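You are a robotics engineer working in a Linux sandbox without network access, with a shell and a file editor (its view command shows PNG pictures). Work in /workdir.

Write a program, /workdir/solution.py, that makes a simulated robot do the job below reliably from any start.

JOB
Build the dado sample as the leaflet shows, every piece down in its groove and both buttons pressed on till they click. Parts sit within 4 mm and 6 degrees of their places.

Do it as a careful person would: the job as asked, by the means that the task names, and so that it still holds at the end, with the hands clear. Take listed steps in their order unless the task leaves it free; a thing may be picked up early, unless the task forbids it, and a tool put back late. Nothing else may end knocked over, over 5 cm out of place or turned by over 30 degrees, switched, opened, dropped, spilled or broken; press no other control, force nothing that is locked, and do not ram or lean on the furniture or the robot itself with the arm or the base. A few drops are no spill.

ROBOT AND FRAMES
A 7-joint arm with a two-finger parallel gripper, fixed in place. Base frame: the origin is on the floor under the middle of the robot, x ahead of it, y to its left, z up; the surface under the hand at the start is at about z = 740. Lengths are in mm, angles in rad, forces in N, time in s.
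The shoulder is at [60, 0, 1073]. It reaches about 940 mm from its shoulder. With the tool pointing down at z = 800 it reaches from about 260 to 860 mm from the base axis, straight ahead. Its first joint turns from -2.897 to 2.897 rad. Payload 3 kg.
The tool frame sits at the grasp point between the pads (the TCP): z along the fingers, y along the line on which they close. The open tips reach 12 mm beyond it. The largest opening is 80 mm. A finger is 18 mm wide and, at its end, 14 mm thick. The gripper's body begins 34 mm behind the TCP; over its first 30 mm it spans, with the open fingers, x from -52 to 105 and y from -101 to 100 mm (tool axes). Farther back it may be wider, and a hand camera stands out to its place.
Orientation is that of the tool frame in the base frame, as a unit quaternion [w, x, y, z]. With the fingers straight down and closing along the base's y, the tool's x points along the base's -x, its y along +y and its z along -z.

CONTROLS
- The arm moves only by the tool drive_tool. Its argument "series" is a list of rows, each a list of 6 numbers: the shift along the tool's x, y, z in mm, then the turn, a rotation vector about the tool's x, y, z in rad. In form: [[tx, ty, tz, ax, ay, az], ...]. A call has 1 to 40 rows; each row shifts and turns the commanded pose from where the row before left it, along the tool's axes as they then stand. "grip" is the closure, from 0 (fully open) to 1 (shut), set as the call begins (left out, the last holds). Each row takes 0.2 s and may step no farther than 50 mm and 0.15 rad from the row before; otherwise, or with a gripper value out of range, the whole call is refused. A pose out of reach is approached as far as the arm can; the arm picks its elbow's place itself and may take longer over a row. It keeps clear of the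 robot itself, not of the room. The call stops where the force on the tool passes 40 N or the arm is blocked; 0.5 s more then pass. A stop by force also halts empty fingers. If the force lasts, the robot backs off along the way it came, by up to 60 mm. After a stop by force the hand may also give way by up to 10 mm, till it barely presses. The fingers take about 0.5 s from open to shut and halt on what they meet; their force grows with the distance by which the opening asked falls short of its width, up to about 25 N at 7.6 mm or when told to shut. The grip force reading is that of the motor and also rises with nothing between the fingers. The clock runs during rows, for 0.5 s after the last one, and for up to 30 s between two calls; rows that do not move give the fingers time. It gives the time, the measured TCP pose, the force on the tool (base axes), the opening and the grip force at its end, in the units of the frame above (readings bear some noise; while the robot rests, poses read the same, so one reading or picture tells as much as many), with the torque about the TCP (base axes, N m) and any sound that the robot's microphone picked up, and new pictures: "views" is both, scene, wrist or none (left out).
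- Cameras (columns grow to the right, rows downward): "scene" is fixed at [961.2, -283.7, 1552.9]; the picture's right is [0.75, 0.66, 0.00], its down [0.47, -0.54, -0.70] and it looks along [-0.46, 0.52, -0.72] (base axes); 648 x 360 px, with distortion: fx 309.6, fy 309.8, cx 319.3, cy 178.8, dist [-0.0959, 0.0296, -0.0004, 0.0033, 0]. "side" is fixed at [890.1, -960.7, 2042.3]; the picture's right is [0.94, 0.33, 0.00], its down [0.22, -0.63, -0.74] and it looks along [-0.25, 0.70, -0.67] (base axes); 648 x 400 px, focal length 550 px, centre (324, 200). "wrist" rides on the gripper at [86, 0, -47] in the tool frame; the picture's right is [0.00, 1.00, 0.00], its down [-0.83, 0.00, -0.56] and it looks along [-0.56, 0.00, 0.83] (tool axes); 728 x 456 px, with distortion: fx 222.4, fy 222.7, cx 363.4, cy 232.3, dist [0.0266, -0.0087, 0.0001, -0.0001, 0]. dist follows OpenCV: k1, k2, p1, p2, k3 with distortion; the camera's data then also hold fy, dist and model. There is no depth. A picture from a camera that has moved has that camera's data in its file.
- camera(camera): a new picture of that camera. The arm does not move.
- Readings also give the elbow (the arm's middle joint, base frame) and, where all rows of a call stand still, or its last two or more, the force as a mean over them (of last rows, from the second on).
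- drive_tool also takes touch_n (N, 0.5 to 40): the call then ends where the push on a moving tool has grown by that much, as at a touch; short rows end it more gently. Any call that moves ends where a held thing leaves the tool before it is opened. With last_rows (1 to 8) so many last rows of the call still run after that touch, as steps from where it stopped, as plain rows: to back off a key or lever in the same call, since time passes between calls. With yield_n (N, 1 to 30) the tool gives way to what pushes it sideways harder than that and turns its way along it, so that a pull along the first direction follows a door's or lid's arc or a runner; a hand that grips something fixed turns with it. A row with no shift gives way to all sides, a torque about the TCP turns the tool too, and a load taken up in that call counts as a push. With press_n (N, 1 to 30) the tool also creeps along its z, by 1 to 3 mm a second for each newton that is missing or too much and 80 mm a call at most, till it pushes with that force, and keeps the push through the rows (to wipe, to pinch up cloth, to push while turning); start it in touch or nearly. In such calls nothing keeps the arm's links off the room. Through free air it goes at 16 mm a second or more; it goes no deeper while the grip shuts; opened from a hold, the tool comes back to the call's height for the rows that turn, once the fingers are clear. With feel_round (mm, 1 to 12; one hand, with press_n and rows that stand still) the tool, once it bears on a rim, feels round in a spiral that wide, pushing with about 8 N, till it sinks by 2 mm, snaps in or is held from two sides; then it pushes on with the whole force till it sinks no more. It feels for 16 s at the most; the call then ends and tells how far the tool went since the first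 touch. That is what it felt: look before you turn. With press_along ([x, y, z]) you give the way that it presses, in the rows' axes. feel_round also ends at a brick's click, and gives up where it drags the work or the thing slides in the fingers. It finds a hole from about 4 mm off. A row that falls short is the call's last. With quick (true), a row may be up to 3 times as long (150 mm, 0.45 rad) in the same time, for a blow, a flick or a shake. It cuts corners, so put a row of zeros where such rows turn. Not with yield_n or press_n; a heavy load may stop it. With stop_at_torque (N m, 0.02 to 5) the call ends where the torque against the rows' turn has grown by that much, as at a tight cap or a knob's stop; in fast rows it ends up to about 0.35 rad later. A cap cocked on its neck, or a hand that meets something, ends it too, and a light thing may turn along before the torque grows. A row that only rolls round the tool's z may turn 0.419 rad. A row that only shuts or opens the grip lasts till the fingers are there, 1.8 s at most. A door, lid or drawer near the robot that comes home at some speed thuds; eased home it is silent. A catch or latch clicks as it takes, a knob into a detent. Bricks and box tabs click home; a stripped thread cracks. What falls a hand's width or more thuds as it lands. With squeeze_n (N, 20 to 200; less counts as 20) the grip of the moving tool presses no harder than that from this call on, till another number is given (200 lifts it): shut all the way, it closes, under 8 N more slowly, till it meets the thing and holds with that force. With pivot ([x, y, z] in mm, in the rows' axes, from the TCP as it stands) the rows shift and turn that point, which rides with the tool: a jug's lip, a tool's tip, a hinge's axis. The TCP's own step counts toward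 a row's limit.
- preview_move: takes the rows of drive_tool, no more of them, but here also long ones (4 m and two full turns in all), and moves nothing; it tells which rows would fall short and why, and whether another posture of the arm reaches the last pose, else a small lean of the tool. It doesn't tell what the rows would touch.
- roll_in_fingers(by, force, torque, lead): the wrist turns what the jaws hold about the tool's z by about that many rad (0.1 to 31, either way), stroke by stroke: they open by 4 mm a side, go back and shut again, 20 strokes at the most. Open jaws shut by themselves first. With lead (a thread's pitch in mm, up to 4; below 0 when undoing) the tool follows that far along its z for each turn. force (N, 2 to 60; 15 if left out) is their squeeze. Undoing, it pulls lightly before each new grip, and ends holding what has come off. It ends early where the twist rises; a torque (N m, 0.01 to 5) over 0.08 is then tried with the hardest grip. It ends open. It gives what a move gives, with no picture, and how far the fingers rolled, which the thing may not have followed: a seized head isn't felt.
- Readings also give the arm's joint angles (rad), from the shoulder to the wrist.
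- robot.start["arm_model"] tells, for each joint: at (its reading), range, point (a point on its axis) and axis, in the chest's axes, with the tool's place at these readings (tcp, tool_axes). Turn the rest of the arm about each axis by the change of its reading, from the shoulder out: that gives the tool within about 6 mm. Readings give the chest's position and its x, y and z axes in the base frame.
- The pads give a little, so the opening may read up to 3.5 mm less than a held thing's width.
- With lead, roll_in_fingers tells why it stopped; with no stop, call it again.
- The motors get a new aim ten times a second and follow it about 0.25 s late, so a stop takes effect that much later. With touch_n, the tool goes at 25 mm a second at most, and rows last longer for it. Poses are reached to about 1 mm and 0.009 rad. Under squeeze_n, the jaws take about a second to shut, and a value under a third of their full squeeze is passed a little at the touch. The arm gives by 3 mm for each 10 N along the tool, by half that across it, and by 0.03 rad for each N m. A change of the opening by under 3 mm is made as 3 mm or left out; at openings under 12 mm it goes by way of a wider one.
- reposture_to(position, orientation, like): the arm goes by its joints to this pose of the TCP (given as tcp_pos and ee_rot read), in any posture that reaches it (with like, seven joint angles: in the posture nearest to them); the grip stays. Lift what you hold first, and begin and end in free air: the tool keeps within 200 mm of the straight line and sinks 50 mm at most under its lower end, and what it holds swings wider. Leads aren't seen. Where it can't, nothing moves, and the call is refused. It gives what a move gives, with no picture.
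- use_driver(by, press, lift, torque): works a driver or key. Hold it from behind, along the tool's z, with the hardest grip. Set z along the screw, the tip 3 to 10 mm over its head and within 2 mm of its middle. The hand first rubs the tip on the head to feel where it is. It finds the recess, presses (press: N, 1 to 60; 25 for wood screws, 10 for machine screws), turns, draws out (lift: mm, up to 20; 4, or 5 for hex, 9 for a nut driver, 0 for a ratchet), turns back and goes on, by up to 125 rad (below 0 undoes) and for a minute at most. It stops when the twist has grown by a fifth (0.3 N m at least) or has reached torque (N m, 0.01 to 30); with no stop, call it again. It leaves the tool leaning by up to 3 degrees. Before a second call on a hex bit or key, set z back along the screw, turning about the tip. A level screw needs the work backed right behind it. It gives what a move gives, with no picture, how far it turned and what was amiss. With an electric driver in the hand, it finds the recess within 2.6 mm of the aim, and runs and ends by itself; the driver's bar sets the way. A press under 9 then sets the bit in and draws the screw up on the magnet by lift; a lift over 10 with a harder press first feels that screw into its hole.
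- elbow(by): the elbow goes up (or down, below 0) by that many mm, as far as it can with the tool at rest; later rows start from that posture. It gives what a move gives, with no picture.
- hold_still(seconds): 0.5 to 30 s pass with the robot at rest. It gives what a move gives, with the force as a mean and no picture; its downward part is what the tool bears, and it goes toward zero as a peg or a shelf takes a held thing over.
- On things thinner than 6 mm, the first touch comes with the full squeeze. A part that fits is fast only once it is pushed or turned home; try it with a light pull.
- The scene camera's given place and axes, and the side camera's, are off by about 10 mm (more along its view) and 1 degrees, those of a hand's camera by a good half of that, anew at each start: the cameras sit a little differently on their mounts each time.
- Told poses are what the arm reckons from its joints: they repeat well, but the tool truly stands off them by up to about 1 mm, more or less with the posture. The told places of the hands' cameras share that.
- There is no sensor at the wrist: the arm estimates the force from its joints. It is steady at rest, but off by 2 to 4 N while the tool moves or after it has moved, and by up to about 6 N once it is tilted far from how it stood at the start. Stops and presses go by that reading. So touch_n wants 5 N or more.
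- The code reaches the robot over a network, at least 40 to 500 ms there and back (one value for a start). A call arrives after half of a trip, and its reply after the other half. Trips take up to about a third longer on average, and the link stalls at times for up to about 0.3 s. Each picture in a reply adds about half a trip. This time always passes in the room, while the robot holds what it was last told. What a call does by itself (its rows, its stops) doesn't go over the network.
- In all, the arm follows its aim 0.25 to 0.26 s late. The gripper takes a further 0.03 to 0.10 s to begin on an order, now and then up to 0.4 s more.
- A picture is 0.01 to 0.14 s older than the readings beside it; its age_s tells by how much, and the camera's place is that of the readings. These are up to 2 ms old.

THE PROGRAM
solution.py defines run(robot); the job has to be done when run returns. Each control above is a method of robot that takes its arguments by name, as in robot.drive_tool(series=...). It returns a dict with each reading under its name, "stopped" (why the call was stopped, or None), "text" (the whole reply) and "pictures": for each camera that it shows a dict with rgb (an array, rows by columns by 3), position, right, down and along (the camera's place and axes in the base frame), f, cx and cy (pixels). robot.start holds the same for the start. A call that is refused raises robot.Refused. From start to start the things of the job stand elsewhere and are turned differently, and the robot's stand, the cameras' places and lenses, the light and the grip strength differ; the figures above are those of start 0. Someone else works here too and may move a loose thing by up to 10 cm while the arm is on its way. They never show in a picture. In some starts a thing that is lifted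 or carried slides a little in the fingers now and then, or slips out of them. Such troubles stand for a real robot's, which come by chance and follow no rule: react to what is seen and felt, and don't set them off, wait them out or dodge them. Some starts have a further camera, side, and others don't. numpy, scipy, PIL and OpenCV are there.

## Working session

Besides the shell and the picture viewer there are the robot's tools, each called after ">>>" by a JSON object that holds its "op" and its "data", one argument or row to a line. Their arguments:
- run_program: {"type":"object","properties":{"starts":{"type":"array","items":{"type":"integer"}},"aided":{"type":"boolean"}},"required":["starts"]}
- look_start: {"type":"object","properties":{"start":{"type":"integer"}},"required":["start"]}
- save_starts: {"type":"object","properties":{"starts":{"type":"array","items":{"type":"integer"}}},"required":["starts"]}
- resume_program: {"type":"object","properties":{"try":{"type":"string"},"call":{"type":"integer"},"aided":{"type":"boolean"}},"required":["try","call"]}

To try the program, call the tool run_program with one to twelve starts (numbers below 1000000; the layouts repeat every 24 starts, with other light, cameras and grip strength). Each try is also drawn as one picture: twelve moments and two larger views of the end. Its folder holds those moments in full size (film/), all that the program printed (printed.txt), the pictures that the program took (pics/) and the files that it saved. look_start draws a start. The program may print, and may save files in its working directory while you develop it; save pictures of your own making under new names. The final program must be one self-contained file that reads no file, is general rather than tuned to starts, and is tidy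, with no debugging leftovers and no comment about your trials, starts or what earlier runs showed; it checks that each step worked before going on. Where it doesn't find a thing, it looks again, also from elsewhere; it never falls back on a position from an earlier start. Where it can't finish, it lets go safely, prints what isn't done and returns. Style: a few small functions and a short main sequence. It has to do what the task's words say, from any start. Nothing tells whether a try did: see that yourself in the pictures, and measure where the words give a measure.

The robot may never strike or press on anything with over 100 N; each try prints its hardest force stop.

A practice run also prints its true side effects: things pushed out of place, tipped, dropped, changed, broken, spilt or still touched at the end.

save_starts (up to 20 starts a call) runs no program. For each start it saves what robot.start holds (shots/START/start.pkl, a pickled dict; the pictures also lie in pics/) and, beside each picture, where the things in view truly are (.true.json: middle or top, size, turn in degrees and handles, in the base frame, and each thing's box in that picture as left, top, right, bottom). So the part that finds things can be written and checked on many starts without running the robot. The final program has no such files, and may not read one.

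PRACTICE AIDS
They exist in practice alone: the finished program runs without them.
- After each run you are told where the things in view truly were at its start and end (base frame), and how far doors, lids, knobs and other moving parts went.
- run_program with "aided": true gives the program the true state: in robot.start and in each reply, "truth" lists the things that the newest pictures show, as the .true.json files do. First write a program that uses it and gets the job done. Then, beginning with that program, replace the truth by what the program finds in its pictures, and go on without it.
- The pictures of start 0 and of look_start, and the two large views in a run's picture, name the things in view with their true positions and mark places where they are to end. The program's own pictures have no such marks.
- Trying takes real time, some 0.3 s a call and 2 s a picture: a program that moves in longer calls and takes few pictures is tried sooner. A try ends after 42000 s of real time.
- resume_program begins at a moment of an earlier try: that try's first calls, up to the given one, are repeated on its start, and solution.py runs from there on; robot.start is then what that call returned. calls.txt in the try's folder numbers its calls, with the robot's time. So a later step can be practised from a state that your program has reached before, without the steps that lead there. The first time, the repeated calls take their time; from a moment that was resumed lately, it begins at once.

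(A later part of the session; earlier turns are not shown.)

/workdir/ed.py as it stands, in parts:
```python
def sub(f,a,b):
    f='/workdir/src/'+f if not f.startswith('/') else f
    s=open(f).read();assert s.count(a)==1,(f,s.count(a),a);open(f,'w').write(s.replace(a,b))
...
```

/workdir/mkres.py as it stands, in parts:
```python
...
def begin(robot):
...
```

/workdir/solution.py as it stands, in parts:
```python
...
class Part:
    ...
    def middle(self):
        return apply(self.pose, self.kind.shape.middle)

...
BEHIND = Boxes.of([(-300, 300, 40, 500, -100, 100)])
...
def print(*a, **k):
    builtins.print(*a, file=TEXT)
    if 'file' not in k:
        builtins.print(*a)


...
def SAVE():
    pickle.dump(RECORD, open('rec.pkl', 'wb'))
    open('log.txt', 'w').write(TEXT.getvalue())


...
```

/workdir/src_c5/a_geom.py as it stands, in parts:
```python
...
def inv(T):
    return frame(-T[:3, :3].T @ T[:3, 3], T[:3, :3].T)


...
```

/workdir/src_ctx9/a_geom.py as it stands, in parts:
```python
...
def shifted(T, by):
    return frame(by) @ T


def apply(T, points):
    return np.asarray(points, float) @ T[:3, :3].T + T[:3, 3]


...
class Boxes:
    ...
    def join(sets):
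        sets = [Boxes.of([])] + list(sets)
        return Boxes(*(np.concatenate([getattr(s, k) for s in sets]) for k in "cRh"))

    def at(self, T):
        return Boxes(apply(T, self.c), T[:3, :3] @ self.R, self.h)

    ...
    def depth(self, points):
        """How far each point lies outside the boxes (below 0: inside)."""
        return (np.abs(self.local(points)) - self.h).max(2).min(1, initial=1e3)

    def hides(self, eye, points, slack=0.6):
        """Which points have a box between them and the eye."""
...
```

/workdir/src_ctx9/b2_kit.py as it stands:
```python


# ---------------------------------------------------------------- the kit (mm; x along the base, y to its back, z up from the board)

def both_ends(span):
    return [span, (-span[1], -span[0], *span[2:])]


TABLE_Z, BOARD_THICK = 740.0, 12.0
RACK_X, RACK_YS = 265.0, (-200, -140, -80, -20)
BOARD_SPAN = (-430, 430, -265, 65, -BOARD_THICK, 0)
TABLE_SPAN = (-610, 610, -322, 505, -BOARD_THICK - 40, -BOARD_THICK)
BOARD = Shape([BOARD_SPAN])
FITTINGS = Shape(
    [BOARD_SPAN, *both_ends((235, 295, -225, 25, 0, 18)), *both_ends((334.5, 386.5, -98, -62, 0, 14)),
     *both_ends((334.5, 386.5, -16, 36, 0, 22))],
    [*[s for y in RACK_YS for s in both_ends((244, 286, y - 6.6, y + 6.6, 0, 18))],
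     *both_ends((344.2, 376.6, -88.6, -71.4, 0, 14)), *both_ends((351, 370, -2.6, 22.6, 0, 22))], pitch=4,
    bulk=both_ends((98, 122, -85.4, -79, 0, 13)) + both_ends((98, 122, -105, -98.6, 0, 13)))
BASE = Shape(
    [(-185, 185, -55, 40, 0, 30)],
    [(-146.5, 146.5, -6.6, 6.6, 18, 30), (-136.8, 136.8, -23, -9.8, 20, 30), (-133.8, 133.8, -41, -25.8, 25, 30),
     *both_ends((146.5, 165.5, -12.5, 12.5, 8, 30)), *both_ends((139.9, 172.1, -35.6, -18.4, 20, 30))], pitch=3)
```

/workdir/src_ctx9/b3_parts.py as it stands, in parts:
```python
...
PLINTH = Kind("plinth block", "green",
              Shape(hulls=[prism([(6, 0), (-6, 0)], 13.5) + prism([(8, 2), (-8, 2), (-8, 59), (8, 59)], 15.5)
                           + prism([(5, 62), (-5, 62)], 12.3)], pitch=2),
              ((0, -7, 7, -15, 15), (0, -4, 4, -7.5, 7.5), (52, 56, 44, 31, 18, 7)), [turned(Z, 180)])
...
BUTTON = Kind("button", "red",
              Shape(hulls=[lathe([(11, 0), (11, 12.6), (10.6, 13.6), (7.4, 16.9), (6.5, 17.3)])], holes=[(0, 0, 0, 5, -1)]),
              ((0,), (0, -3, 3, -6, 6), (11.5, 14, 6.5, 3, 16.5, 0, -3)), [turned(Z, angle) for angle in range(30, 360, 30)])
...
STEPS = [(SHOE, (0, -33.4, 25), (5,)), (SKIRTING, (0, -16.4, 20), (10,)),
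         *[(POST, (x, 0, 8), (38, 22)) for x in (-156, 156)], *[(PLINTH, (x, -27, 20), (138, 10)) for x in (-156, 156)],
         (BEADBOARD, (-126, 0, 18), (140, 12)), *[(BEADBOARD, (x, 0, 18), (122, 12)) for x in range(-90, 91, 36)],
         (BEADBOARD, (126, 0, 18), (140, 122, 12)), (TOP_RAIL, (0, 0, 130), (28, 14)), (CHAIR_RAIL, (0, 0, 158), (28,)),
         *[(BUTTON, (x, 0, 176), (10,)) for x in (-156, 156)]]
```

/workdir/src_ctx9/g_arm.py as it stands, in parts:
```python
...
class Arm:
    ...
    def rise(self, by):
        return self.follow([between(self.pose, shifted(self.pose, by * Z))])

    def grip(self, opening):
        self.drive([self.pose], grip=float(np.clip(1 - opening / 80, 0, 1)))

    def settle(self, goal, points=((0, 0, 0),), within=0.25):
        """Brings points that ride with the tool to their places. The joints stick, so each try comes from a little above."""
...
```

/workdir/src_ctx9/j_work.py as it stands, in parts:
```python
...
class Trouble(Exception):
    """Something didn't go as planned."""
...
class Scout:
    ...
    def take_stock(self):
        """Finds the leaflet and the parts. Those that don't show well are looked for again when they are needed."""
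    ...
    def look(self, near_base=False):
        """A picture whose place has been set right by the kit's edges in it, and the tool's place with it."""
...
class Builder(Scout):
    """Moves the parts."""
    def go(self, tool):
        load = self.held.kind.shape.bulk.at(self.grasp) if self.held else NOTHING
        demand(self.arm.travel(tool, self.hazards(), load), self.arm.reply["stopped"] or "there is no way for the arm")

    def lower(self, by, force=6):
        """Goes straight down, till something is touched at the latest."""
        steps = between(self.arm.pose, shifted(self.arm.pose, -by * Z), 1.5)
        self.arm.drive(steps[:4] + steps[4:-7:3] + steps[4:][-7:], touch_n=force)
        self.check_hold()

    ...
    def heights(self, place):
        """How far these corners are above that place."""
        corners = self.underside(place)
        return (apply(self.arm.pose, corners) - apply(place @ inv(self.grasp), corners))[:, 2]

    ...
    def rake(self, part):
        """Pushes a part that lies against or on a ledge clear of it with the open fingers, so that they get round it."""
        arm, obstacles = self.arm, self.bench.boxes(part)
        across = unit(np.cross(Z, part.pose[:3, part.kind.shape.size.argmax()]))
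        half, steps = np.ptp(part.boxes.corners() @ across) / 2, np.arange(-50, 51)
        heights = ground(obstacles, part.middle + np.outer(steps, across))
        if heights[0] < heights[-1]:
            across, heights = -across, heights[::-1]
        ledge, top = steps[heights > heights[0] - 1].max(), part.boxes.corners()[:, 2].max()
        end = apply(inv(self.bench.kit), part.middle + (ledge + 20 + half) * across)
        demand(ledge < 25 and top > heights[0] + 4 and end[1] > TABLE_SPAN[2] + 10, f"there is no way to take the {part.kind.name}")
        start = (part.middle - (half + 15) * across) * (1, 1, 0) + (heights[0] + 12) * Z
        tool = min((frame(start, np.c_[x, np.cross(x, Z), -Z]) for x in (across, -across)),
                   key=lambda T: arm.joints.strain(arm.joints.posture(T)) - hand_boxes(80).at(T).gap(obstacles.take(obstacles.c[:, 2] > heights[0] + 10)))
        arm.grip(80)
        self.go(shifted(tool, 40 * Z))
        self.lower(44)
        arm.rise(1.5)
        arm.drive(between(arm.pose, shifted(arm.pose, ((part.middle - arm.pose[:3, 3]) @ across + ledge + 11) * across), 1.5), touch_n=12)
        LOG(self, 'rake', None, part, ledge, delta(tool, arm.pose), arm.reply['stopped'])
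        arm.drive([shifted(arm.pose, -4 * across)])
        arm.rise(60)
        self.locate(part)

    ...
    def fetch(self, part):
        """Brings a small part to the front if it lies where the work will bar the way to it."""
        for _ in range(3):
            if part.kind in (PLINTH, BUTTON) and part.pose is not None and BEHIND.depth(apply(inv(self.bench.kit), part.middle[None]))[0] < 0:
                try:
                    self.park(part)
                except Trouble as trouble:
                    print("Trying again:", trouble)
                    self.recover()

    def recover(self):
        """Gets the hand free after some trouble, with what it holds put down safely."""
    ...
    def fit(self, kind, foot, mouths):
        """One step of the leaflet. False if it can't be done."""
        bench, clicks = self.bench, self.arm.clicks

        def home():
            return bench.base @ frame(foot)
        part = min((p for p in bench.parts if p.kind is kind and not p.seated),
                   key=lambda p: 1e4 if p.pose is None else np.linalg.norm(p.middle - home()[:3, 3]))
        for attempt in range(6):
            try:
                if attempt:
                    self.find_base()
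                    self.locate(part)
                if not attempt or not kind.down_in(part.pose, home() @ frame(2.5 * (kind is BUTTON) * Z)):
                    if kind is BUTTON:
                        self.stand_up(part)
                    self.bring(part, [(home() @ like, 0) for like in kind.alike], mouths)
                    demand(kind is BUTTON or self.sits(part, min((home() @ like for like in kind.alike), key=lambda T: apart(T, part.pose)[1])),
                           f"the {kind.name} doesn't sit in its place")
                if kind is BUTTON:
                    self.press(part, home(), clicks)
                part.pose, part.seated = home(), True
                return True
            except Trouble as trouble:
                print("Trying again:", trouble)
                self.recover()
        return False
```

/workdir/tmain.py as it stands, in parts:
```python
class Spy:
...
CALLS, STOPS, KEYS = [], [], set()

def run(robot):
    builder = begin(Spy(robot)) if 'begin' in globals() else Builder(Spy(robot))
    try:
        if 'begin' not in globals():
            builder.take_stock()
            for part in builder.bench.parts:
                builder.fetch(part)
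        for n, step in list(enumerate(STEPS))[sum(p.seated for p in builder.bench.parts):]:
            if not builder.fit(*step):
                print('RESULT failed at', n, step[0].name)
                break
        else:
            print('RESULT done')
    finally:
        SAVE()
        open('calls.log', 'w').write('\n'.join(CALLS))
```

```bash
cd /workdir; cat ed.py; python - <<'EOF'
from ed import *
sub('j_work.py','''        start = (part.middle - (half + 15) * across) * (1, 1, 0) + (heights[0] + 12) * Z
''','''        start = (part.middle - (half + 15) * across) * (1, 1, 0) + (heights[0] + 13.7) * Z
''')
sub('j_work.py','''        self.go(shifted(tool, 40 * Z))
        self.lower(44)
        arm.rise(1.5)
''','''        self.go(shifted(tool, 45 * Z))
        self.look()
        arm.settle(shifted(tool, 15 * Z), within=0.6)
        self.lower(15)
''')
sub('j_work.py','''        for _ in range(3):
            if part.kind in (PLINTH, BUTTON) and part.pose is not None and BEHIND.depth(apply(inv(self.bench.kit), part.middle[None]))[0] < 0:
''','''        for _ in range(3):
            if part.kind in (PLINTH, BUTTON) and part.pose is not None and BEHIND.at(self.bench.kit).hides(TABLE_Z * Z, part.middle[None])[0]:
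''')
sub('j_work.py','''        """One step of the leaflet. False if it can't be done."""''','''        """One step of the leaflet."""''')
sub('j_work.py','''                part.pose, part.seated = home(), True
                return True
''','''                part.pose, part.seated = home(), True
                return
''')
sub('j_work.py','''                self.recover()
        return False''','''                self.recover()
        raise Trouble(f"the {kind.name} can't be fitted")''')
EOF
cat > src/k_main.py <<'EOF'


def run(robot):
    builder, to_do = Builder(robot), list(STEPS)
    try:
        builder.take_stock()
        for part in builder.bench.parts:
            builder.fetch(part)
        while to_do:
            builder.fit(*to_do[0])
            to_do.pop(0)
        print("The sample is built and both buttons have clicked.")
    except Trouble as trouble:
        print(f"Giving up, as {trouble}. Not fitted:", ", ".join(kind.name for kind, _, _ in to_do))
    builder.arm.rise(80)
    builder.arm.grip(80)
EOF
cat > build.sh <<'EOF'
#!/bin/bash
# usage: build.sh main.py [more.py]  -> solution.py
cd /workdir; cat src/a_geom.py src/b_shapes.py src/b2_kit.py src/b3_parts.py src/c_arm.py src/e_vision.py src/f_find.py src/g_arm.py src/h_*.py src/i_*.py src/j_*.py src/k_main.py "$@" > solution.py; python -m py_compile solution.py
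EOF
python - <<'EOF'
s=open('/workdir/tmain.py').read()
i=s.index('def run(robot):')
s=s[:i]+'''real_run = run


def run(robot):
    try:
        if 'begin' not in globals():
            return real_run(Spy(robot))
        builder = begin(Spy(robot))
        for step in STEPS[sum(p.seated for p in builder.bench.parts):]:
            builder.fit(*step)
        print('RESULT done')
    finally:
        SAVE()
        open('calls.log', 'w').write('\\n'.join(CALLS))
'''
open('/workdir/tmain.py','w').write(s)
EOF
export OMP_NUM_THREADS=1; (timeout 500 python t8.py 11 2 3 4 > p1.txt &  timeout 500 python t8.py 5 19 21 22 23 > p2.txt; wait); cat p1.txt p2.txt
```

```text
def sub(f,a,b):
    f='/workdir/src/'+f if not f.startswith('/') else f
    s=open(f).read();assert s.count(a)==1,(f,s.count(a),a);open(f,'w').write(s.replace(a,b))
def cut(f,a,b,new):
    """replace from the start of a up to the start of b (None: the end)"""
    f='/workdir/src/'+f if not f.startswith('/') else f
    s=open(f).read();assert s.count(a)==1,(f,s.count(a),a);i=s.index(a);j=len(s) if b is None else s.index(b,i+1);open(f,'w').write(s[:i]+new+s[j:])
== 11 pli 0/0@-3,-220|bea 0/0@-203,-20|bea 0/0@412,-204|bea 0/0@348,-204|but 27/27 g1.9@-411,-116|pos 45/-45|pos 35/35|bea 0/0@-403,-68|bea 0/0@-491,-180|pli -35/-35|pli 0/0@4,-140|pli -35/-35|but 27/-36@-264,-200|but 35/-28@-3,-156 89
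== 2 pos 20/20|bea 0/0@332,-196|pli 10/10@-3,-140|pli -35/-35|bea 0/0@-403,-116|pli 0/0@4,-140|pli -35/-35 95
== 3 pli 0/0@-483,-155|bea 0/0@404,-203|pli -35/-35|bea -0/0@-403,-115|pli -10/-10@4,-139|pli -35/-35 65
== 4 pos 10/-80@-84,-139|bea 0/0@219,-283|pli -10/-10@-84,-139|pli -35/-35|bea 0/0@-412,-171|pli -35/-35 73
== 5 top 0/0@411,-283|bea 0/0@115,-283|pli -35/-35|bea 0/0@-412,-187|bea 0/0@-348,-155|pli -35/-35 67
== 19 pli 0/0@4,-219|but 10/10@-131,-219|bea 0/0@-403,-115|pli -35/-35|bea 0/0@404,-203|pli 0/0@4,-147|pli -35/-35 71
== 21 pos 20/-70@-124,-147|bea 0/0@-404,-35|pli -20/-20@-4,-139|pli -35/-35|bea 0/0@-412,-187|pli 20/20@-4,-139|pli -35/-35 82
== 22 bea 0/0@-491,-35|pli 10/10@28,-147|pli -35/-35|bea -0/0@-411,-155|pli 10/10@28,-147|pli -35/-35 66
== 23 pos -20/-20|bea 0/0@-404,27|pli 35/35@-4,-140|pli -35/-35|bea 0/0@-412,-140|pli -35/-35 71
```

```bash
cd /workdir
./build.sh devlog.py tmain.py; grep -n "def run" solution.py; grep -n "def rake" -A28 src/j_work.py | tail -14
```

```text
1661:def run(robot):
1756:def run(robot):
289-        self.go(shifted(tool, 45 * Z))
290-        self.look()
291-        arm.settle(shifted(tool, 15 * Z), within=0.6)
292-        self.lower(15)
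293-        arm.drive(between(arm.pose, shifted(arm.pose, ((part.middle - arm.pose[:3, 3]) @ across + ledge + 11) * across), 1.5), touch_n=12)
294-        LOG(self, 'rake', None, part, ledge, delta(tool, arm.pose), arm.reply['stopped'])
295-        arm.drive([shifted(arm.pose, -4 * across)])
296-        arm.rise(60)
297-        self.locate(part)
298-
299-    def park(self, part, keep_clear=NOTHING, pinned=()):
300-        """Puts a part aside, the same way up."""
301-        keep_clear = Boxes.join([keep_clear, WORK_ROOM.at(self.bench.kit)])
302-        rests = [rest for rest in rests_for(self.bench, part, keep_clear) if rest[0][2, :3] @ part.pose[2, :3] > 0.8]
```

>>> {"op": "run_program", "data": {
  "starts": [1,6,9,11,13,17,20,21]
}}

```text
start 1: the program ran to its end; ended at 856 s after 487 calls; force stops 0; side effects: none; picture: runs/029_start1/film.png
truly, at the start (base frame, mm): beadboard middle [216.0, 449.0, 813.0], turned -45.0 degrees; beadboard middle [258.0, 491.0, 813.0], turned -45.0 degrees; beadboard middle [301.0, 534.0, 813.0], turned -45.0 degrees; beadboard middle [343.0, 576.0, 813.0], turned -45.0 degrees; fluted post middle [106.0, 544.0, 841.0], turned 35.0 degrees; plinth block middle [264.0, 421.0, 783.0], turned -151.0 degrees; beadboard middle [590.0, 74.0, 813.0], turned -45.0 degrees; beadboard middle [633.0, 117.0, 813.0], turned -45.0 degrees; beadboard middle [675.0, 159.0, 813.0], turned -45.0 degrees; beadboard middle [718.0, 202.0, 813.0], turned -45.0 degrees; fluted post middle [592.0, -12.0, 841.0], turned -70.0 degrees; plinth block middle [659.0, 59.0, 783.0], turned -9.0 degrees; skirting board middle [479.0, 338.0, 776.0], turned -45.0 degrees; shoe moulding middle [448.0, 307.0, 761.0], turned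 -45.0 degrees; grooved top rail middle [414.0, 273.0, 766.0], turned -45.0 degrees; chair rail middle [216.0, 312.0, 749.0], turned 136.0 degrees
truly, at the end (base frame, mm): beadboard middle [216.0, 449.0, 813.0], turned -45.0 degrees; beadboard middle [258.0, 491.0, 813.0], turned -45.0 degrees; beadboard middle [176.0, 607.0, 813.0], turned 75.0 degrees; beadboard middle [343.0, 576.0, 813.0], turned -45.0 degrees; fluted post middle [434.0, 513.0, 849.0], turned 135.0 degrees; plinth block middle [530.0, 142.0, 760.0], turned -108.0 degrees; beadboard middle [590.0, 74.0, 813.0], turned -45.0 degrees; beadboard middle [633.0, 117.0, 813.0], turned -45.0 degrees; beadboard middle [675.0, 159.0, 813.0], turned -45.0 degrees; beadboard middle [718.0, 202.0, 813.0], turned -45.0 degrees; fluted post middle [655.0, 293.0, 849.0], turned -45.0 degrees; plinth block middle [659.0, 59.0, 783.0], turned -9.0 degrees; skirting board middle [534.0, 391.0, 796.0], turned -45.0 degrees; shoe moulding middle [522.0, 379.0, 786.0], turned -45.0 degrees; grooved top rail middle [414.0, 273.0, 766.0], turned -45.0 degrees; chair rail middle [216.0, 312.0, 749.0], turned 136.0 degrees
Trying again: stopped in row 7: the held thing left the tool; the commanded pose is now the measured one
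Trying again: stopped in row 5: the held thing left the tool; the commanded pose is now the measured one
Trying again: there is no way to take the plinth block
Trying again: there is no way to take the plinth block
Trying again: there is no way to take the plinth block
Trying again: there is no way to take the plinth block
Giving up, as the plinth block can't be fitted. Not fitted: plinth block, plinth block, beadboard, beadboard, beadboard, beadboard, beadboard, beadboard, beadboard, beadboard, top rail, chair rail, button, button

start 6: the program ran to its end; ended at 1644 s after 1009 calls; force stops 0; side effects: none; picture: runs/029_start6/film.png
truly, at the start (base frame, mm): beadboard middle [251.0, 414.0, 813.0], turned -45.0 degrees; beadboard middle [294.0, 456.0, 813.0], turned -45.0 degrees; beadboard middle [336.0, 498.0, 813.0], turned -45.0 degrees; beadboard middle [378.0, 541.0, 813.0], turned -45.0 degrees; fluted post middle [81.0, 633.0, 755.0], turned -139.0 degrees; plinth block middle [184.0, 661.0, 748.0], turned -163.0 degrees; beadboard middle [626.0, 39.0, 813.0], turned -45.0 degrees; beadboard middle [668.0, 81.0, 813.0], turned -45.0 degrees; beadboard middle [711.0, 124.0, 813.0], turned -45.0 degrees; beadboard middle [753.0, 166.0, 813.0], turned -45.0 degrees; fluted post middle [690.0, -2.0, 841.0], turned 82.0 degrees; plinth block middle [528.0, 66.0, 783.0], turned -73.0 degrees; skirting board middle [515.0, 303.0, 776.0], turned -45.0 degrees; shoe moulding middle [484.0, 271.0, 761.0], turned -45.0 degrees; grooved top rail middle [421.0, 279.0, 766.0], turned 137.0 degrees; chair rail middle [323.0, 230.0, 758.0], turned 129.0 degrees
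truly, at the end (base frame, mm): beadboard middle [542.0, 406.0, 831.0], turned -45.0 degrees; beadboard middle [517.0, 431.0, 831.0], turned -45.0 degrees; beadboard middle [643.0, 304.0, 831.0], turned -46.0 degrees; beadboard middle [491.0, 456.0, 831.0], turned -46.0 degrees; fluted post middle [470.0, 478.0, 849.0], turned 135.0 degrees; plinth block middle [451.0, 458.0, 803.0], turned 136.0 degrees; beadboard middle [618.0, 330.0, 831.0], turned -45.0 degrees; beadboard middle [592.0, 355.0, 831.0], turned -45.0 degrees; beadboard middle [669.0, 278.0, 831.0], turned -45.0 degrees; beadboard middle [567.0, 380.0, 831.0], turned -45.0 degrees; fluted post middle [690.0, 257.0, 849.0], turned -45.0 degrees; plinth block middle [671.0, 238.0, 803.0], turned 135.0 degrees; skirting board middle [569.0, 355.0, 796.0], turned -45.0 degrees; shoe moulding middle [557.0, 343.0, 786.0], turned -45.0 degrees; grooved top rail middle [581.0, 367.0, 896.0], turned -45.0 degrees; chair rail middle [577.0, 364.0, 919.0], turned -45.0 degrees
The sample is built and both buttons have clicked.

start 9: the program ran to its end; ended at 682 s after 484 calls; force stops 0; side effects: none; picture: runs/029_start9/film.png
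truly, at the start (base frame, mm): beadboard middle [449.0, -286.0, 813.0], turned -135.0 degrees; beadboard middle [492.0, -329.0, 813.0], turned -135.0 degrees; beadboard middle [534.0, -371.0, 813.0], turned -135.0 degrees; beadboard middle [576.0, -413.0, 813.0], turned -135.0 degrees; fluted post middle [706.0, -274.0, 829.0], turned 65.0 degrees; plinth block middle [685.0, -216.0, 755.0], turned -140.0 degrees; beadboard middle [75.0, -661.0, 813.0], turned -135.0 degrees; beadboard middle [117.0, -704.0, 813.0], turned -135.0 degrees; beadboard middle [159.0, -746.0, 813.0], turned -135.0 degrees; beadboard middle [202.0, -788.0, 813.0], turned -135.0 degrees; fluted post middle [55.0, -543.0, 829.0], turned -45.0 degrees; plinth block middle [373.0, -799.0, 755.0], turned -22.0 degrees; skirting board middle [338.0, -550.0, 776.0], turned -135.0 degrees; shoe moulding middle [307.0, -519.0, 761.0], turned -135.0 degrees; grooved top rail middle [273.0, -485.0, 766.0], turned -135.0 degrees; chair rail middle [231.0, -443.0, 761.0], turned -135.0 degrees
truly, at the end (base frame, mm): beadboard middle [449.0, -286.0, 813.0], turned -135.0 degrees; beadboard middle [492.0, -329.0, 813.0], turned -135.0 degrees; beadboard middle [579.0, -266.0, 813.0], turned -136.0 degrees; beadboard middle [576.0, -413.0, 813.0], turned -135.0 degrees; fluted post middle [514.0, -505.0, 849.0], turned 45.0 degrees; plinth block middle [494.0, -486.0, 803.0], turned -135.0 degrees; beadboard middle [75.0, -661.0, 813.0], turned -135.0 degrees; beadboard middle [117.0, -704.0, 813.0], turned -135.0 degrees; beadboard middle [159.0, -746.0, 813.0], turned -135.0 degrees; beadboard middle [202.0, -788.0, 813.0], turned -135.0 degrees; fluted post middle [293.0, -725.0, 849.0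], turned -135.0 degrees; plinth block middle [414.0, -850.0, 755.0], turned -43.0 degrees; skirting board middle [391.0, -604.0, 796.0], turned -135.0 degrees; shoe moulding middle [379.0, -592.0, 786.0], turned -135.0 degrees; grooved top rail middle [273.0, -485.0, 766.0], turned -135.0 degrees; chair rail middle [231.0, -443.0, 761.0], turned -135.0 degrees
Trying again: there is no way to take the plinth block
Trying again: there is no way to take the plinth block
Trying again: there is no way to take the plinth block
Trying again: there is no way to take the plinth block
Trying again: there is no way to take the plinth block
Trying again: there is no way to take the plinth block
Trying again: there is no way to take the plinth block
Trying again: there is no way to take the plinth block
Trying again: there is no way to take the plinth block
Giving up, as the plinth block can't be fitted. Not fitted: plinth block, beadboard, beadboard, beadboard, beadboard, beadboard, beadboard, beadboard, beadboard, top rail, chair rail, button, button

start 11: the program ran to its end; ended at 3837 s after 2513 calls; force stops 0; side effects: none; picture: runs/029_start11/film.png
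truly, at the start (base frame, mm): beadboard middle [286.0, 378.0, 813.0], turned -45.0 degrees; beadboard middle [329.0, 421.0, 813.0], turned -45.0 degrees; beadboard middle [371.0, 463.0, 813.0], turned -45.0 degrees; beadboard middle [414.0, 505.0, 813.0], turned -45.0 degrees; fluted post middle [103.0, 581.0, 758.0], turned -43.0 degrees; plinth block middle [163.0, 422.0, 783.0], turned -139.0 degrees; beadboard middle [661.0, 3.0, 813.0], turned -45.0 degrees; beadboard middle [704.0, 46.0, 813.0], turned -45.0 degrees; beadboard middle [746.0, 88.0, 813.0], turned -45.0 degrees; beadboard middle [788.0, 131.0, 813.0], turned -45.0 degrees; fluted post middle [963.0, 51.0, 829.0], turned 7.0 degrees; plinth block middle [760.0, 324.0, 771.0], turned 81.0 degrees; skirting board middle [550.0, 267.0, 776.0], turned -45.0 degrees; shoe moulding middle [519.0, 236.0, 761.0], turned -45.0 degrees; grooved top rail middle [485.0, 202.0, 766.0], turned -45.0 degrees; chair rail middle [391.0, 186.0, 761.0], turned 131.0 degrees
truly, at the end (base frame, mm): beadboard middle [653.0, 294.0, 831.0], turned -46.0 degrees; beadboard middle [551.0, 396.0, 831.0], turned -46.0 degrees; beadboard middle [704.0, 242.0, 831.0], turned -45.0 degrees; beadboard middle [526.0, 422.0, 831.0], turned -45.0 degrees; fluted post middle [505.0, 442.0, 849.0], turned 135.0 degrees; plinth block middle [706.0, 203.0, 803.0], turned 135.0 degrees; beadboard middle [627.0, 320.0, 831.0], turned -44.0 degrees; beadboard middle [602.0, 345.0, 831.0], turned -46.0 degrees; beadboard middle [679.0, 268.0, 831.0], turned -46.0 degrees; beadboard middle [576.0, 371.0, 831.0], turned -45.0 degrees; fluted post middle [725.0, 222.0, 849.0], turned 135.0 degrees; plinth block middle [486.0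, 423.0, 803.0], turned 135.0 degrees; skirting board middle [604.0, 320.0, 796.0], turned -45.0 degrees; shoe moulding middle [592.0, 308.0, 786.0], turned -45.0 degrees; grooved top rail middle [616.0, 331.0, 896.0], turned -45.0 degrees; chair rail middle [612.0, 328.0, 919.0], turned -45.0 degrees
Trying again: the beadboard doesn't go in
Trying again: a button isn't to be found
Trying again: a button isn't to be found
Trying again: a button isn't to be found
Trying again: a button isn't to be found
Trying again: a button isn't to be found
Trying again: the arm can't get round the table
Giving up, as the button can't be fitted. Not fitted: button

start 13: the program ran to its end; ended at 2068 s after 1131 calls; force stops 0; side effects: none; picture: runs/029_start13/film.png
truly, at the start (base frame, mm): beadboard middle [286.0, 378.0, 813.0], turned -45.0 degrees; beadboard middle [329.0, 421.0, 813.0], turned -45.0 degrees; beadboard middle [371.0, 463.0, 813.0], turned -45.0 degrees; beadboard middle [414.0, 505.0, 813.0], turned -45.0 degrees; fluted post middle [194.0, 502.0, 841.0], turned 178.0 degrees; plinth block middle [296.0, 324.0, 783.0], turned -145.0 degrees; beadboard middle [661.0, 3.0, 813.0], turned -45.0 degrees; beadboard middle [704.0, 46.0, 813.0], turned -45.0 degrees; beadboard middle [746.0, 88.0, 813.0], turned -45.0 degrees; beadboard middle [788.0, 131.0, 813.0], turned -45.0 degrees; fluted post middle [892.0, 145.0, 841.0], turned 89.0 degrees; plinth block middle [944.0, 26.0, 771.0], turned -79.0 degrees; skirting board middle [550.0, 267.0, 776.0], turned -45.0 degrees; shoe moulding middle [519.0, 236.0, 761.0], turned -45.0 degrees; grooved top rail middle [485.0, 202.0, 766.0], turned -45.0 degrees; chair rail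 middle [427.0, 128.0, 755.0], turned -45.0 degrees
truly, at the end (base frame, mm): beadboard middle [653.0, 294.0, 831.0], turned -45.0 degrees; beadboard middle [552.0, 396.0, 831.0], turned -45.0 degrees; beadboard middle [679.0, 269.0, 831.0], turned -45.0 degrees; beadboard middle [527.0, 421.0, 831.0], turned -45.0 degrees; fluted post middle [505.0, 443.0, 849.0], turned 135.0 degrees; plinth block middle [486.0, 423.0, 803.0], turned 135.0 degrees; beadboard middle [627.0, 320.0, 831.0], turned -45.0 degrees; beadboard middle [704.0, 243.0, 831.0], turned -45.0 degrees; beadboard middle [577.0, 370.0, 831.0], turned -45.0 degrees; beadboard middle [602.0, 345.0, 831.0], turned -45.0 degrees; fluted post middle [726.0, 222.0, 849.0], turned -45.0 degrees; plinth block middle [707.0, 203.0, 803.0], turned -45.0 degrees; skirting board middle [604.0, 320.0, 796.0], turned -45.0 degrees; shoe moulding middle [593.0, 308.0, 786.0], turned -45.0 degrees; grooved top rail middle [615.0, 332.0, 896.0], turned -45.0 degrees; chair rail middle [612.0, 328.0, 919.0], turned -45.0 degrees
Trying again: the arm can't get round the table
Trying again: the arm can't get round the table
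Trying again: the arm can't get round the table
Trying again: the arm can't get round the table
Trying again: the arm can't get round the table
Trying again: the arm can't get round the table
Giving up, as the button can't be fitted. Not fitted: button

start 17: the program ran to its end; ended at 1520 s after 1007 calls; force stops 0; side effects: none; picture: runs/029_start17/film.png
truly, at the start (base frame, mm): beadboard middle [570.0, 115.0, 813.0], turned -90.0 degrees; beadboard middle [630.0, 115.0, 813.0], turned -90.0 degrees; beadboard middle [690.0, 115.0, 813.0], turned -90.0 degrees; beadboard middle [750.0, 115.0, 813.0], turned -90.0 degrees; fluted post middle [642.0, 248.0, 841.0], turned 37.0 degrees; plinth block middle [787.0, 265.0, 783.0], turned -103.0 degrees; beadboard middle [570.0, -415.0, 813.0], turned -90.0 degrees; beadboard middle [630.0, -415.0, 813.0], turned -90.0 degrees; beadboard middle [690.0, -415.0, 813.0], turned -90.0 degrees; beadboard middle [750.0, -415.0, 813.0], turned -90.0 degrees; fluted post middle [563.0, -702.0, 758.0], turned 18.0 degrees; plinth block middle [523.0, -526.0, 783.0], turned 139.0 degrees; skirting board middle [678.0, -150.0, 776.0], turned -90.0 degrees; shoe moulding middle [634.0, -150.0, 761.0], turned -90.0 degrees; grooved top rail middle [586.0, -150.0, 766.0], turned -90.0 degrees; chair rail middle [527.0, -150.0, 761.0], turned -90.0 degrees
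truly, at the end (base frame, mm): beadboard middle [770.0, -95.0, 831.0], turned -90.0 degrees; beadboard middle [770.0, -59.0, 831.0], turned -90.0 degrees; beadboard middle [770.0, -201.0, 831.0], turned -90.0 degrees; beadboard middle [770.0, -23.0, 831.0], turned -90.0 degrees; fluted post middle [770.0, 6.0, 849.0], turned 90.0 degrees; plinth block middle [743.0, 6.0, 803.0], turned -90.0 degrees; beadboard middle [770.0, -237.0, 831.0], turned -90.0 degrees; beadboard middle [770.0, -166.0, 831.0], turned -90.0 degrees; beadboard middle [770.0, -276.0, 831.0], turned -90.0 degrees; beadboard middle [770.0, -130.0, 831.0], turned -90.0 degrees; fluted post middle [770.0, -306.0, 849.0], turned 90.0 degrees; plinth block middle [743.0, -306.0, 803.0], turned 90.0 degrees; skirting board middle [754.0, -150.0, 796.0], turned -90.0 degrees; shoe moulding middle [737.0, -150.0, 786.0], turned -90.0 degrees; grooved top rail middle [770.0, -149.0, 896.0], turned -90.0 degrees; chair rail middle [766.0, -150.0, 919.0], turned -90.0 degrees
Trying again: there is no way to take the button
Trying again: there is no way to take the button
Trying again: there is no way to take the button
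Trying again: there is no way to take the button
Trying again: there is no way to take the button
Trying again: there is no way to take the button
Giving up, as the button can't be fitted. Not fitted: button

start 20: the program ran to its end; ended at 1486 s after 1003 calls; force stops 0; side effects: none; picture: runs/029_start20/film.png
truly, at the start (base frame, mm): beadboard middle [145.0, 520.0, 813.0], turned -45.0 degrees; beadboard middle [187.0, 562.0, 813.0], turned -45.0 degrees; beadboard middle [230.0, 605.0, 813.0], turned -45.0 degrees; beadboard middle [272.0, 647.0, 813.0], turned -45.0 degrees; fluted post middle [52.0, 581.0, 841.0], turned -45.0 degrees; plinth block middle [199.0, 456.0, 783.0], turned -26.0 degrees; beadboard middle [520.0, 145.0, 813.0], turned -45.0 degrees; beadboard middle [562.0, 187.0, 813.0], turned -45.0 degrees; beadboard middle [605.0, 230.0, 813.0], turned -45.0 degrees; beadboard middle [647.0, 272.0, 813.0], turned -45.0 degrees; fluted post middle [647.0, 455.0, 829.0], turned 98.0 degrees; plinth block middle [553.0, 64.0, 783.0], turned -4.0 degrees; skirting board middle [409.0, 409.0, 776.0], turned -45.0 degrees; shoe moulding middle [378.0, 378.0, 761.0], turned -45.0 degrees; grooved top rail middle [344.0, 344.0, 766.0], turned -45.0 degrees; chair rail middle [319.0, 266.0, 761.0], turned 131.0 degrees
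truly, at the end (base frame, mm): beadboard middle [435.0, 513.0, 831.0], turned -45.0 degrees; beadboard middle [409.0, 538.0, 831.0], turned -45.0 degrees; beadboard middle [564.0, 385.0, 831.0], turned -45.0 degrees; beadboard middle [384.0, 564.0, 831.0], turned -45.0 degrees; fluted post middle [584.0, 364.0, 849.0], turned 135.0 degrees; plinth block middle [344.0, 565.0, 803.0], turned 135.0 degrees; beadboard middle [510.0, 438.0, 831.0], turned -45.0 degrees; beadboard middle [485.0, 463.0, 831.0], turned -45.0 degrees; beadboard middle [536.0, 412.0, 831.0], turned -45.0 degrees; beadboard middle [460.0, 488.0, 831.0], turned -45.0 degrees; fluted post middle [363.0, 584.0, 849.0], turned -45.0 degrees; plinth block middle [565.0, 344.0, 803.0], turned -45.0 degrees; skirting board middle [463.0, 462.0, 796.0], turned -45.0 degrees; shoe moulding middle [451.0, 450.0, 786.0], turned -45.0 degrees; grooved top rail middle [277.0, 388.0, 766.0], turned -45.0 degrees; chair rail middle [319.0, 266.0, 761.0], turned 131.0 degrees
Trying again: there is no way to take the chair rail
Trying again: there is no way to take the chair rail
Trying again: there is no way to take the chair rail
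Trying again: there is no way to take the chair rail
Trying again: there is no way to take the chair rail
Trying again: there is no way to take the chair rail
Giving up, as the top rail can't be fitted. Not fitted: top rail, chair rail, button, button

start 21: the program ran to its end; ended at 1811 s after 1198 calls; force stops 0; side effects: none; picture: runs/029_start21/film.png
truly, at the start (base frame, mm): beadboard middle [322.0, 414.0, 813.0], turned -45.0 degrees; beadboard middle [364.0, 456.0, 813.0], turned -45.0 degrees; beadboard middle [407.0, 498.0, 813.0], turned -45.0 degrees; beadboard middle [449.0, 541.0, 813.0], turned -45.0 degrees; fluted post middle [242.0, 710.0, 755.0], turned 27.0 degrees; plinth block middle [265.0, 423.0, 783.0], turned 109.0 degrees; beadboard middle [697.0, 39.0, 813.0], turned -45.0 degrees; beadboard middle [739.0, 81.0, 813.0], turned -45.0 degrees; beadboard middle [781.0, 124.0, 813.0], turned -45.0 degrees; beadboard middle [824.0, 166.0, 813.0], turned -45.0 degrees; fluted post middle [777.0, -66.0, 841.0], turned 178.0 degrees; plinth block middle [801.0, 77.0, 783.0], turned 38.0 degrees; skirting board middle [586.0, 303.0, 776.0], turned -45.0 degrees; shoe moulding middle [554.0, 271.0, 761.0], turned -45.0 degrees; grooved top rail middle [549.0, 218.0, 766.0], turned 136.0 degrees; chair rail middle [479.0, 196.0, 761.0], turned -45.0 degrees
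truly, at the end (base frame, mm): beadboard middle [611.0, 407.0, 831.0], turned -45.0 degrees; beadboard middle [586.0, 432.0, 831.0], turned -45.0 degrees; beadboard middle [714.0, 305.0, 831.0], turned -45.0 degrees; beadboard middle [561.0, 458.0, 831.0], turned -45.0 degrees; fluted post middle [541.0, 478.0, 849.0], turned -45.0 degrees; plinth block middle [521.0, 459.0, 803.0], turned 136.0 degrees; beadboard middle [688.0, 330.0, 831.0], turned -45.0 degrees; beadboard middle [662.0, 357.0, 831.0], turned -45.0 degrees; beadboard middle [740.0, 279.0, 831.0], turned -45.0 degrees; beadboard middle [637.0, 382.0, 831.0], turned -45.0 degrees; fluted post middle [761.0, 257.0, 849.0], turned 135.0 degrees; plinth block middle [742.0, 238.0, 803.0], turned -45.0 degrees; skirting board middle [640.0, 356.0, 796.0], turned -45.0 degrees; shoe moulding middle [626.0, 345.0, 786.0], turned -45.0 degrees; grooved top rail middle [651.0, 367.0, 896.0], turned 135.0 degrees; chair rail middle [648.0, 365.0, 919.0], turned -45.0 degrees
Trying again: the beadboard doesn't go in
The sample is built and both buttons have clicked.
```

```bash
cd /workdir
echo ==1; grep -n -E "plint|Trying" runs/029_start1/log.txt | cut -c1-150 | sed -n 1,32p; echo ==9; grep -n -E "plint|Trying" runs/029_start9/log.txt | grep -v peck| cut -c1-150 | sed -n 1,30p
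```

```text
==1
9: 144   57    stock plint 2.7 @(324,-162,31) tilt 0 yaw 35
10: 159   57    stock plint 2.7 @(-211,-186,31) tilt 0 yaw 75
55: 594  385 #30 locate plint 3.0 @(-211,-186,31) tilt 0 yaw 74 moved 0.2
56: 609  385    plan plint lean -35/-35 gap 4.8/-14.5 at [ 0. -9. 58.] w31 @(-156,-27,51) tilt 0 yaw -0 BLOCKED by bead
63: 694  441    plan plint lean -35/-35 gap 4.8/2.1 at [ 0. -9. 58.] w31 @(-156,-27,51) tilt 0 yaw -0
64: 712  463 #33 hover plint 0.66 0.50 [0.0 -0.0 0.1|-0 0 -2]
65: 716  469    down plint [0.3 -0.2 0.0|-1 -6 3] None 51.0
66: 717  470    grip plint [0.3 -0.1 0.0|-2 -3 3] 29.9 41.1
67:Trying again: stopped in row 7: the held thing left the tool; the commanded pose is now the measured one
68: 747  500 #36 locate plint 3.4 @(-168,-204,8) tilt 90 yaw -109 moved 52.4
69: 767  522 #39 locate plint 3.3 @(-168,-204,8) tilt 90 yaw -109 moved 0.1
72: 799  554 #44 locate plint 3.2 @(-168,-204,8) tilt 90 yaw -109 moved 0.1
73: 808  554    plan plint lean -27/63 gap 3.1/2.7 at [  0. -10.  19.] w31 VIA @(116,-228,31) tilt 0 yaw 30
74: 819  570 #45 hover plint 0.63 0.47 [0.0 -0.0 0.0|-0 1 -0]
75: 824  576    down plint [-0.2 -0.1 -0.2|-0 -6 -0] None 51.0
76: 826  578    grip plint [-0.3 -0.1 -0.1|-0 -6 -0] 30.1 40.9
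77:Trying again: stopped in row 5: the held thing left the tool; the commanded pose is now the measured one
78: 866  612 #48 locate plint 3.6 @(174,-195,8) tilt 90 yaw -63 moved 71.3
79: 886  634 #51 locate plint 3.6 @(174,-195,8) tilt 90 yaw -63 moved 0.1
82: 915  666 #56 locate plint 3.5 @(174,-195,8) tilt 90 yaw -63 moved 0.1
83: 935  666    plan plint None
84:Trying again: there is no way to take the plinth block
87: 978  720 #61 locate plint 3.5 @(174,-195,8) tilt 90 yaw -63 moved 0.0
88: 999  720    plan plint None
89:Trying again: there is no way to take the plinth block
92:1044  774 #66 locate plint 3.6 @(174,-195,8) tilt 90 yaw -63 moved 0.0
93:1064  774    plan plint None
94:Trying again: there is no way to take the plinth block
97:1107  829 #71 locate plint 3.6 @(174,-195,8) tilt 90 yaw -64 moved 0.0
98:1127  829    plan plint None
99:Trying again: there is no way to take the plinth block
100:Giving up, as the plinth block can't be fitted. Not fitted: plinth block, plinth block, beadboard, beadboard, beadboard, beadboard, beadboard, bea
==9
9: 163   55    stock plint 3.4 @(152,109,4) tilt 90 yaw -84
10: 175   55    stock plint 3.2 @(-482,-83,4) tilt 90 yaw -84
14: 251  102 #9 locate plint 3.7 @(152,109,3) tilt 90 yaw -84 moved 0.2
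15: 253  102    plan plint lean 27/27 gap 4.0/8.7 at [-18.   0.  17.] w16 @(-412,-172,15) tilt 90 yaw -90
16: 265  116 #10 hover plint 0.53 0.03 [0.0 -0.0 0.1|-0 0 0]
17: 289  140 #13 locate plint 3.5 @(159,174,3) tilt 90 yaw -84 moved 65.0
18: 309  160 #16 locate plint 3.9 @(159,174,3) tilt 90 yaw -84 moved 0.2
19: 310  160    plan plint []
20:Trying again: there is no way to take the plinth block
21: 315  165    plan plint []
22:Trying again: there is no way to take the plinth block
23: 319  168    plan plint []
24:Trying again: there is no way to take the plinth block
59: 617  376 #35 locate plint 3.2 @(-482,-83,3) tilt 90 yaw -84 moved 0.2
60: 625  376    plan plint lean 55/-35 gap 5.1/5.7 at [-9.  0. 54.] w16 VIA @(4,-148,31) tilt 0 yaw 120 BLOCKED by bead
67: 684  416    plan plint lean 55/-35 gap 5.1/5.7 at [-9.  0. 54.] w16 VIA @(-4,-148,31) tilt 0 yaw 120
68: 695  430 #38 hover plint 0.58 0.42 [-0.1 0.1 -0.0|1 0 -0]
69: 699  435    down plint [-0.1 0.2 -0.5|-1 1 -3] None 36.3
70: 700  436    grip plint [-0.1 0.1 -0.6|-1 1 -3] 16.1 31.3
71: 720  448 #39 held plint 0.44 [-0.0 -0.1 -0.7|0 0 -0] 0.61/0.44 0.56/0.38 [-1.5 -0.0 0.1|0 49 -0] base 0.38 [-0.0 -0.0 -0.0|0 -0 0] [-0.1 0.1 -0.1|
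72: 728  452    floor plint [-0.9 -0.4 0.2|-1 3 4] True
73: 752  475 #42 locate plint 3.2 @(-4,-148,31) tilt 0 yaw 121 moved 0.6
74: 760  475    plan plint lean -35/-35 gap 10.5/2.1 at [ 0. -9. 54.] w31 @(-156,-27,51) tilt 0 yaw 0
75: 773  490 #43 hover plint 0.51 0.42 [-0.1 -0.0 0.2|-0 -0 -3]
76: 777  497    down plint [-0.1 0.7 0.7|3 4 1] None 50.6
77: 780  498    grip plint [-0.1 0.7 0.5|3 4 1] 30.4 30.7
78: 798  509 #44 held plint 0.40 [0.0 -0.2 -0.3|1 1 -1] 0.55/0.40 0.53/0.38 [0.8 -0.3 -0.6|1 -20 -1] base 0.45 [-0.0 0.0 0.0|-0 -0 -0] [-0.0 0.3 -0.1|
80: 824  529 #45 held plint 0.41 [0.0 -0.1 -0.1|1 0 -0] 0.58/0.41 0.58/0.41 [0.5 -0.1 -0.3|1 -12 -0] base 0.31 [0.1 -0.3 0.0|-0 0 0] [0.4 -0.0 -0.8|2 
82: 845  542 #46 after plint None 0.47 [0.3 -0.4 0.2|-1 2 2] 0.47 0.14 0.07 0.32 base 0.35 [0.1 0.4 -0.0|-0 0 0]
83: 846  542    plan plint []
```

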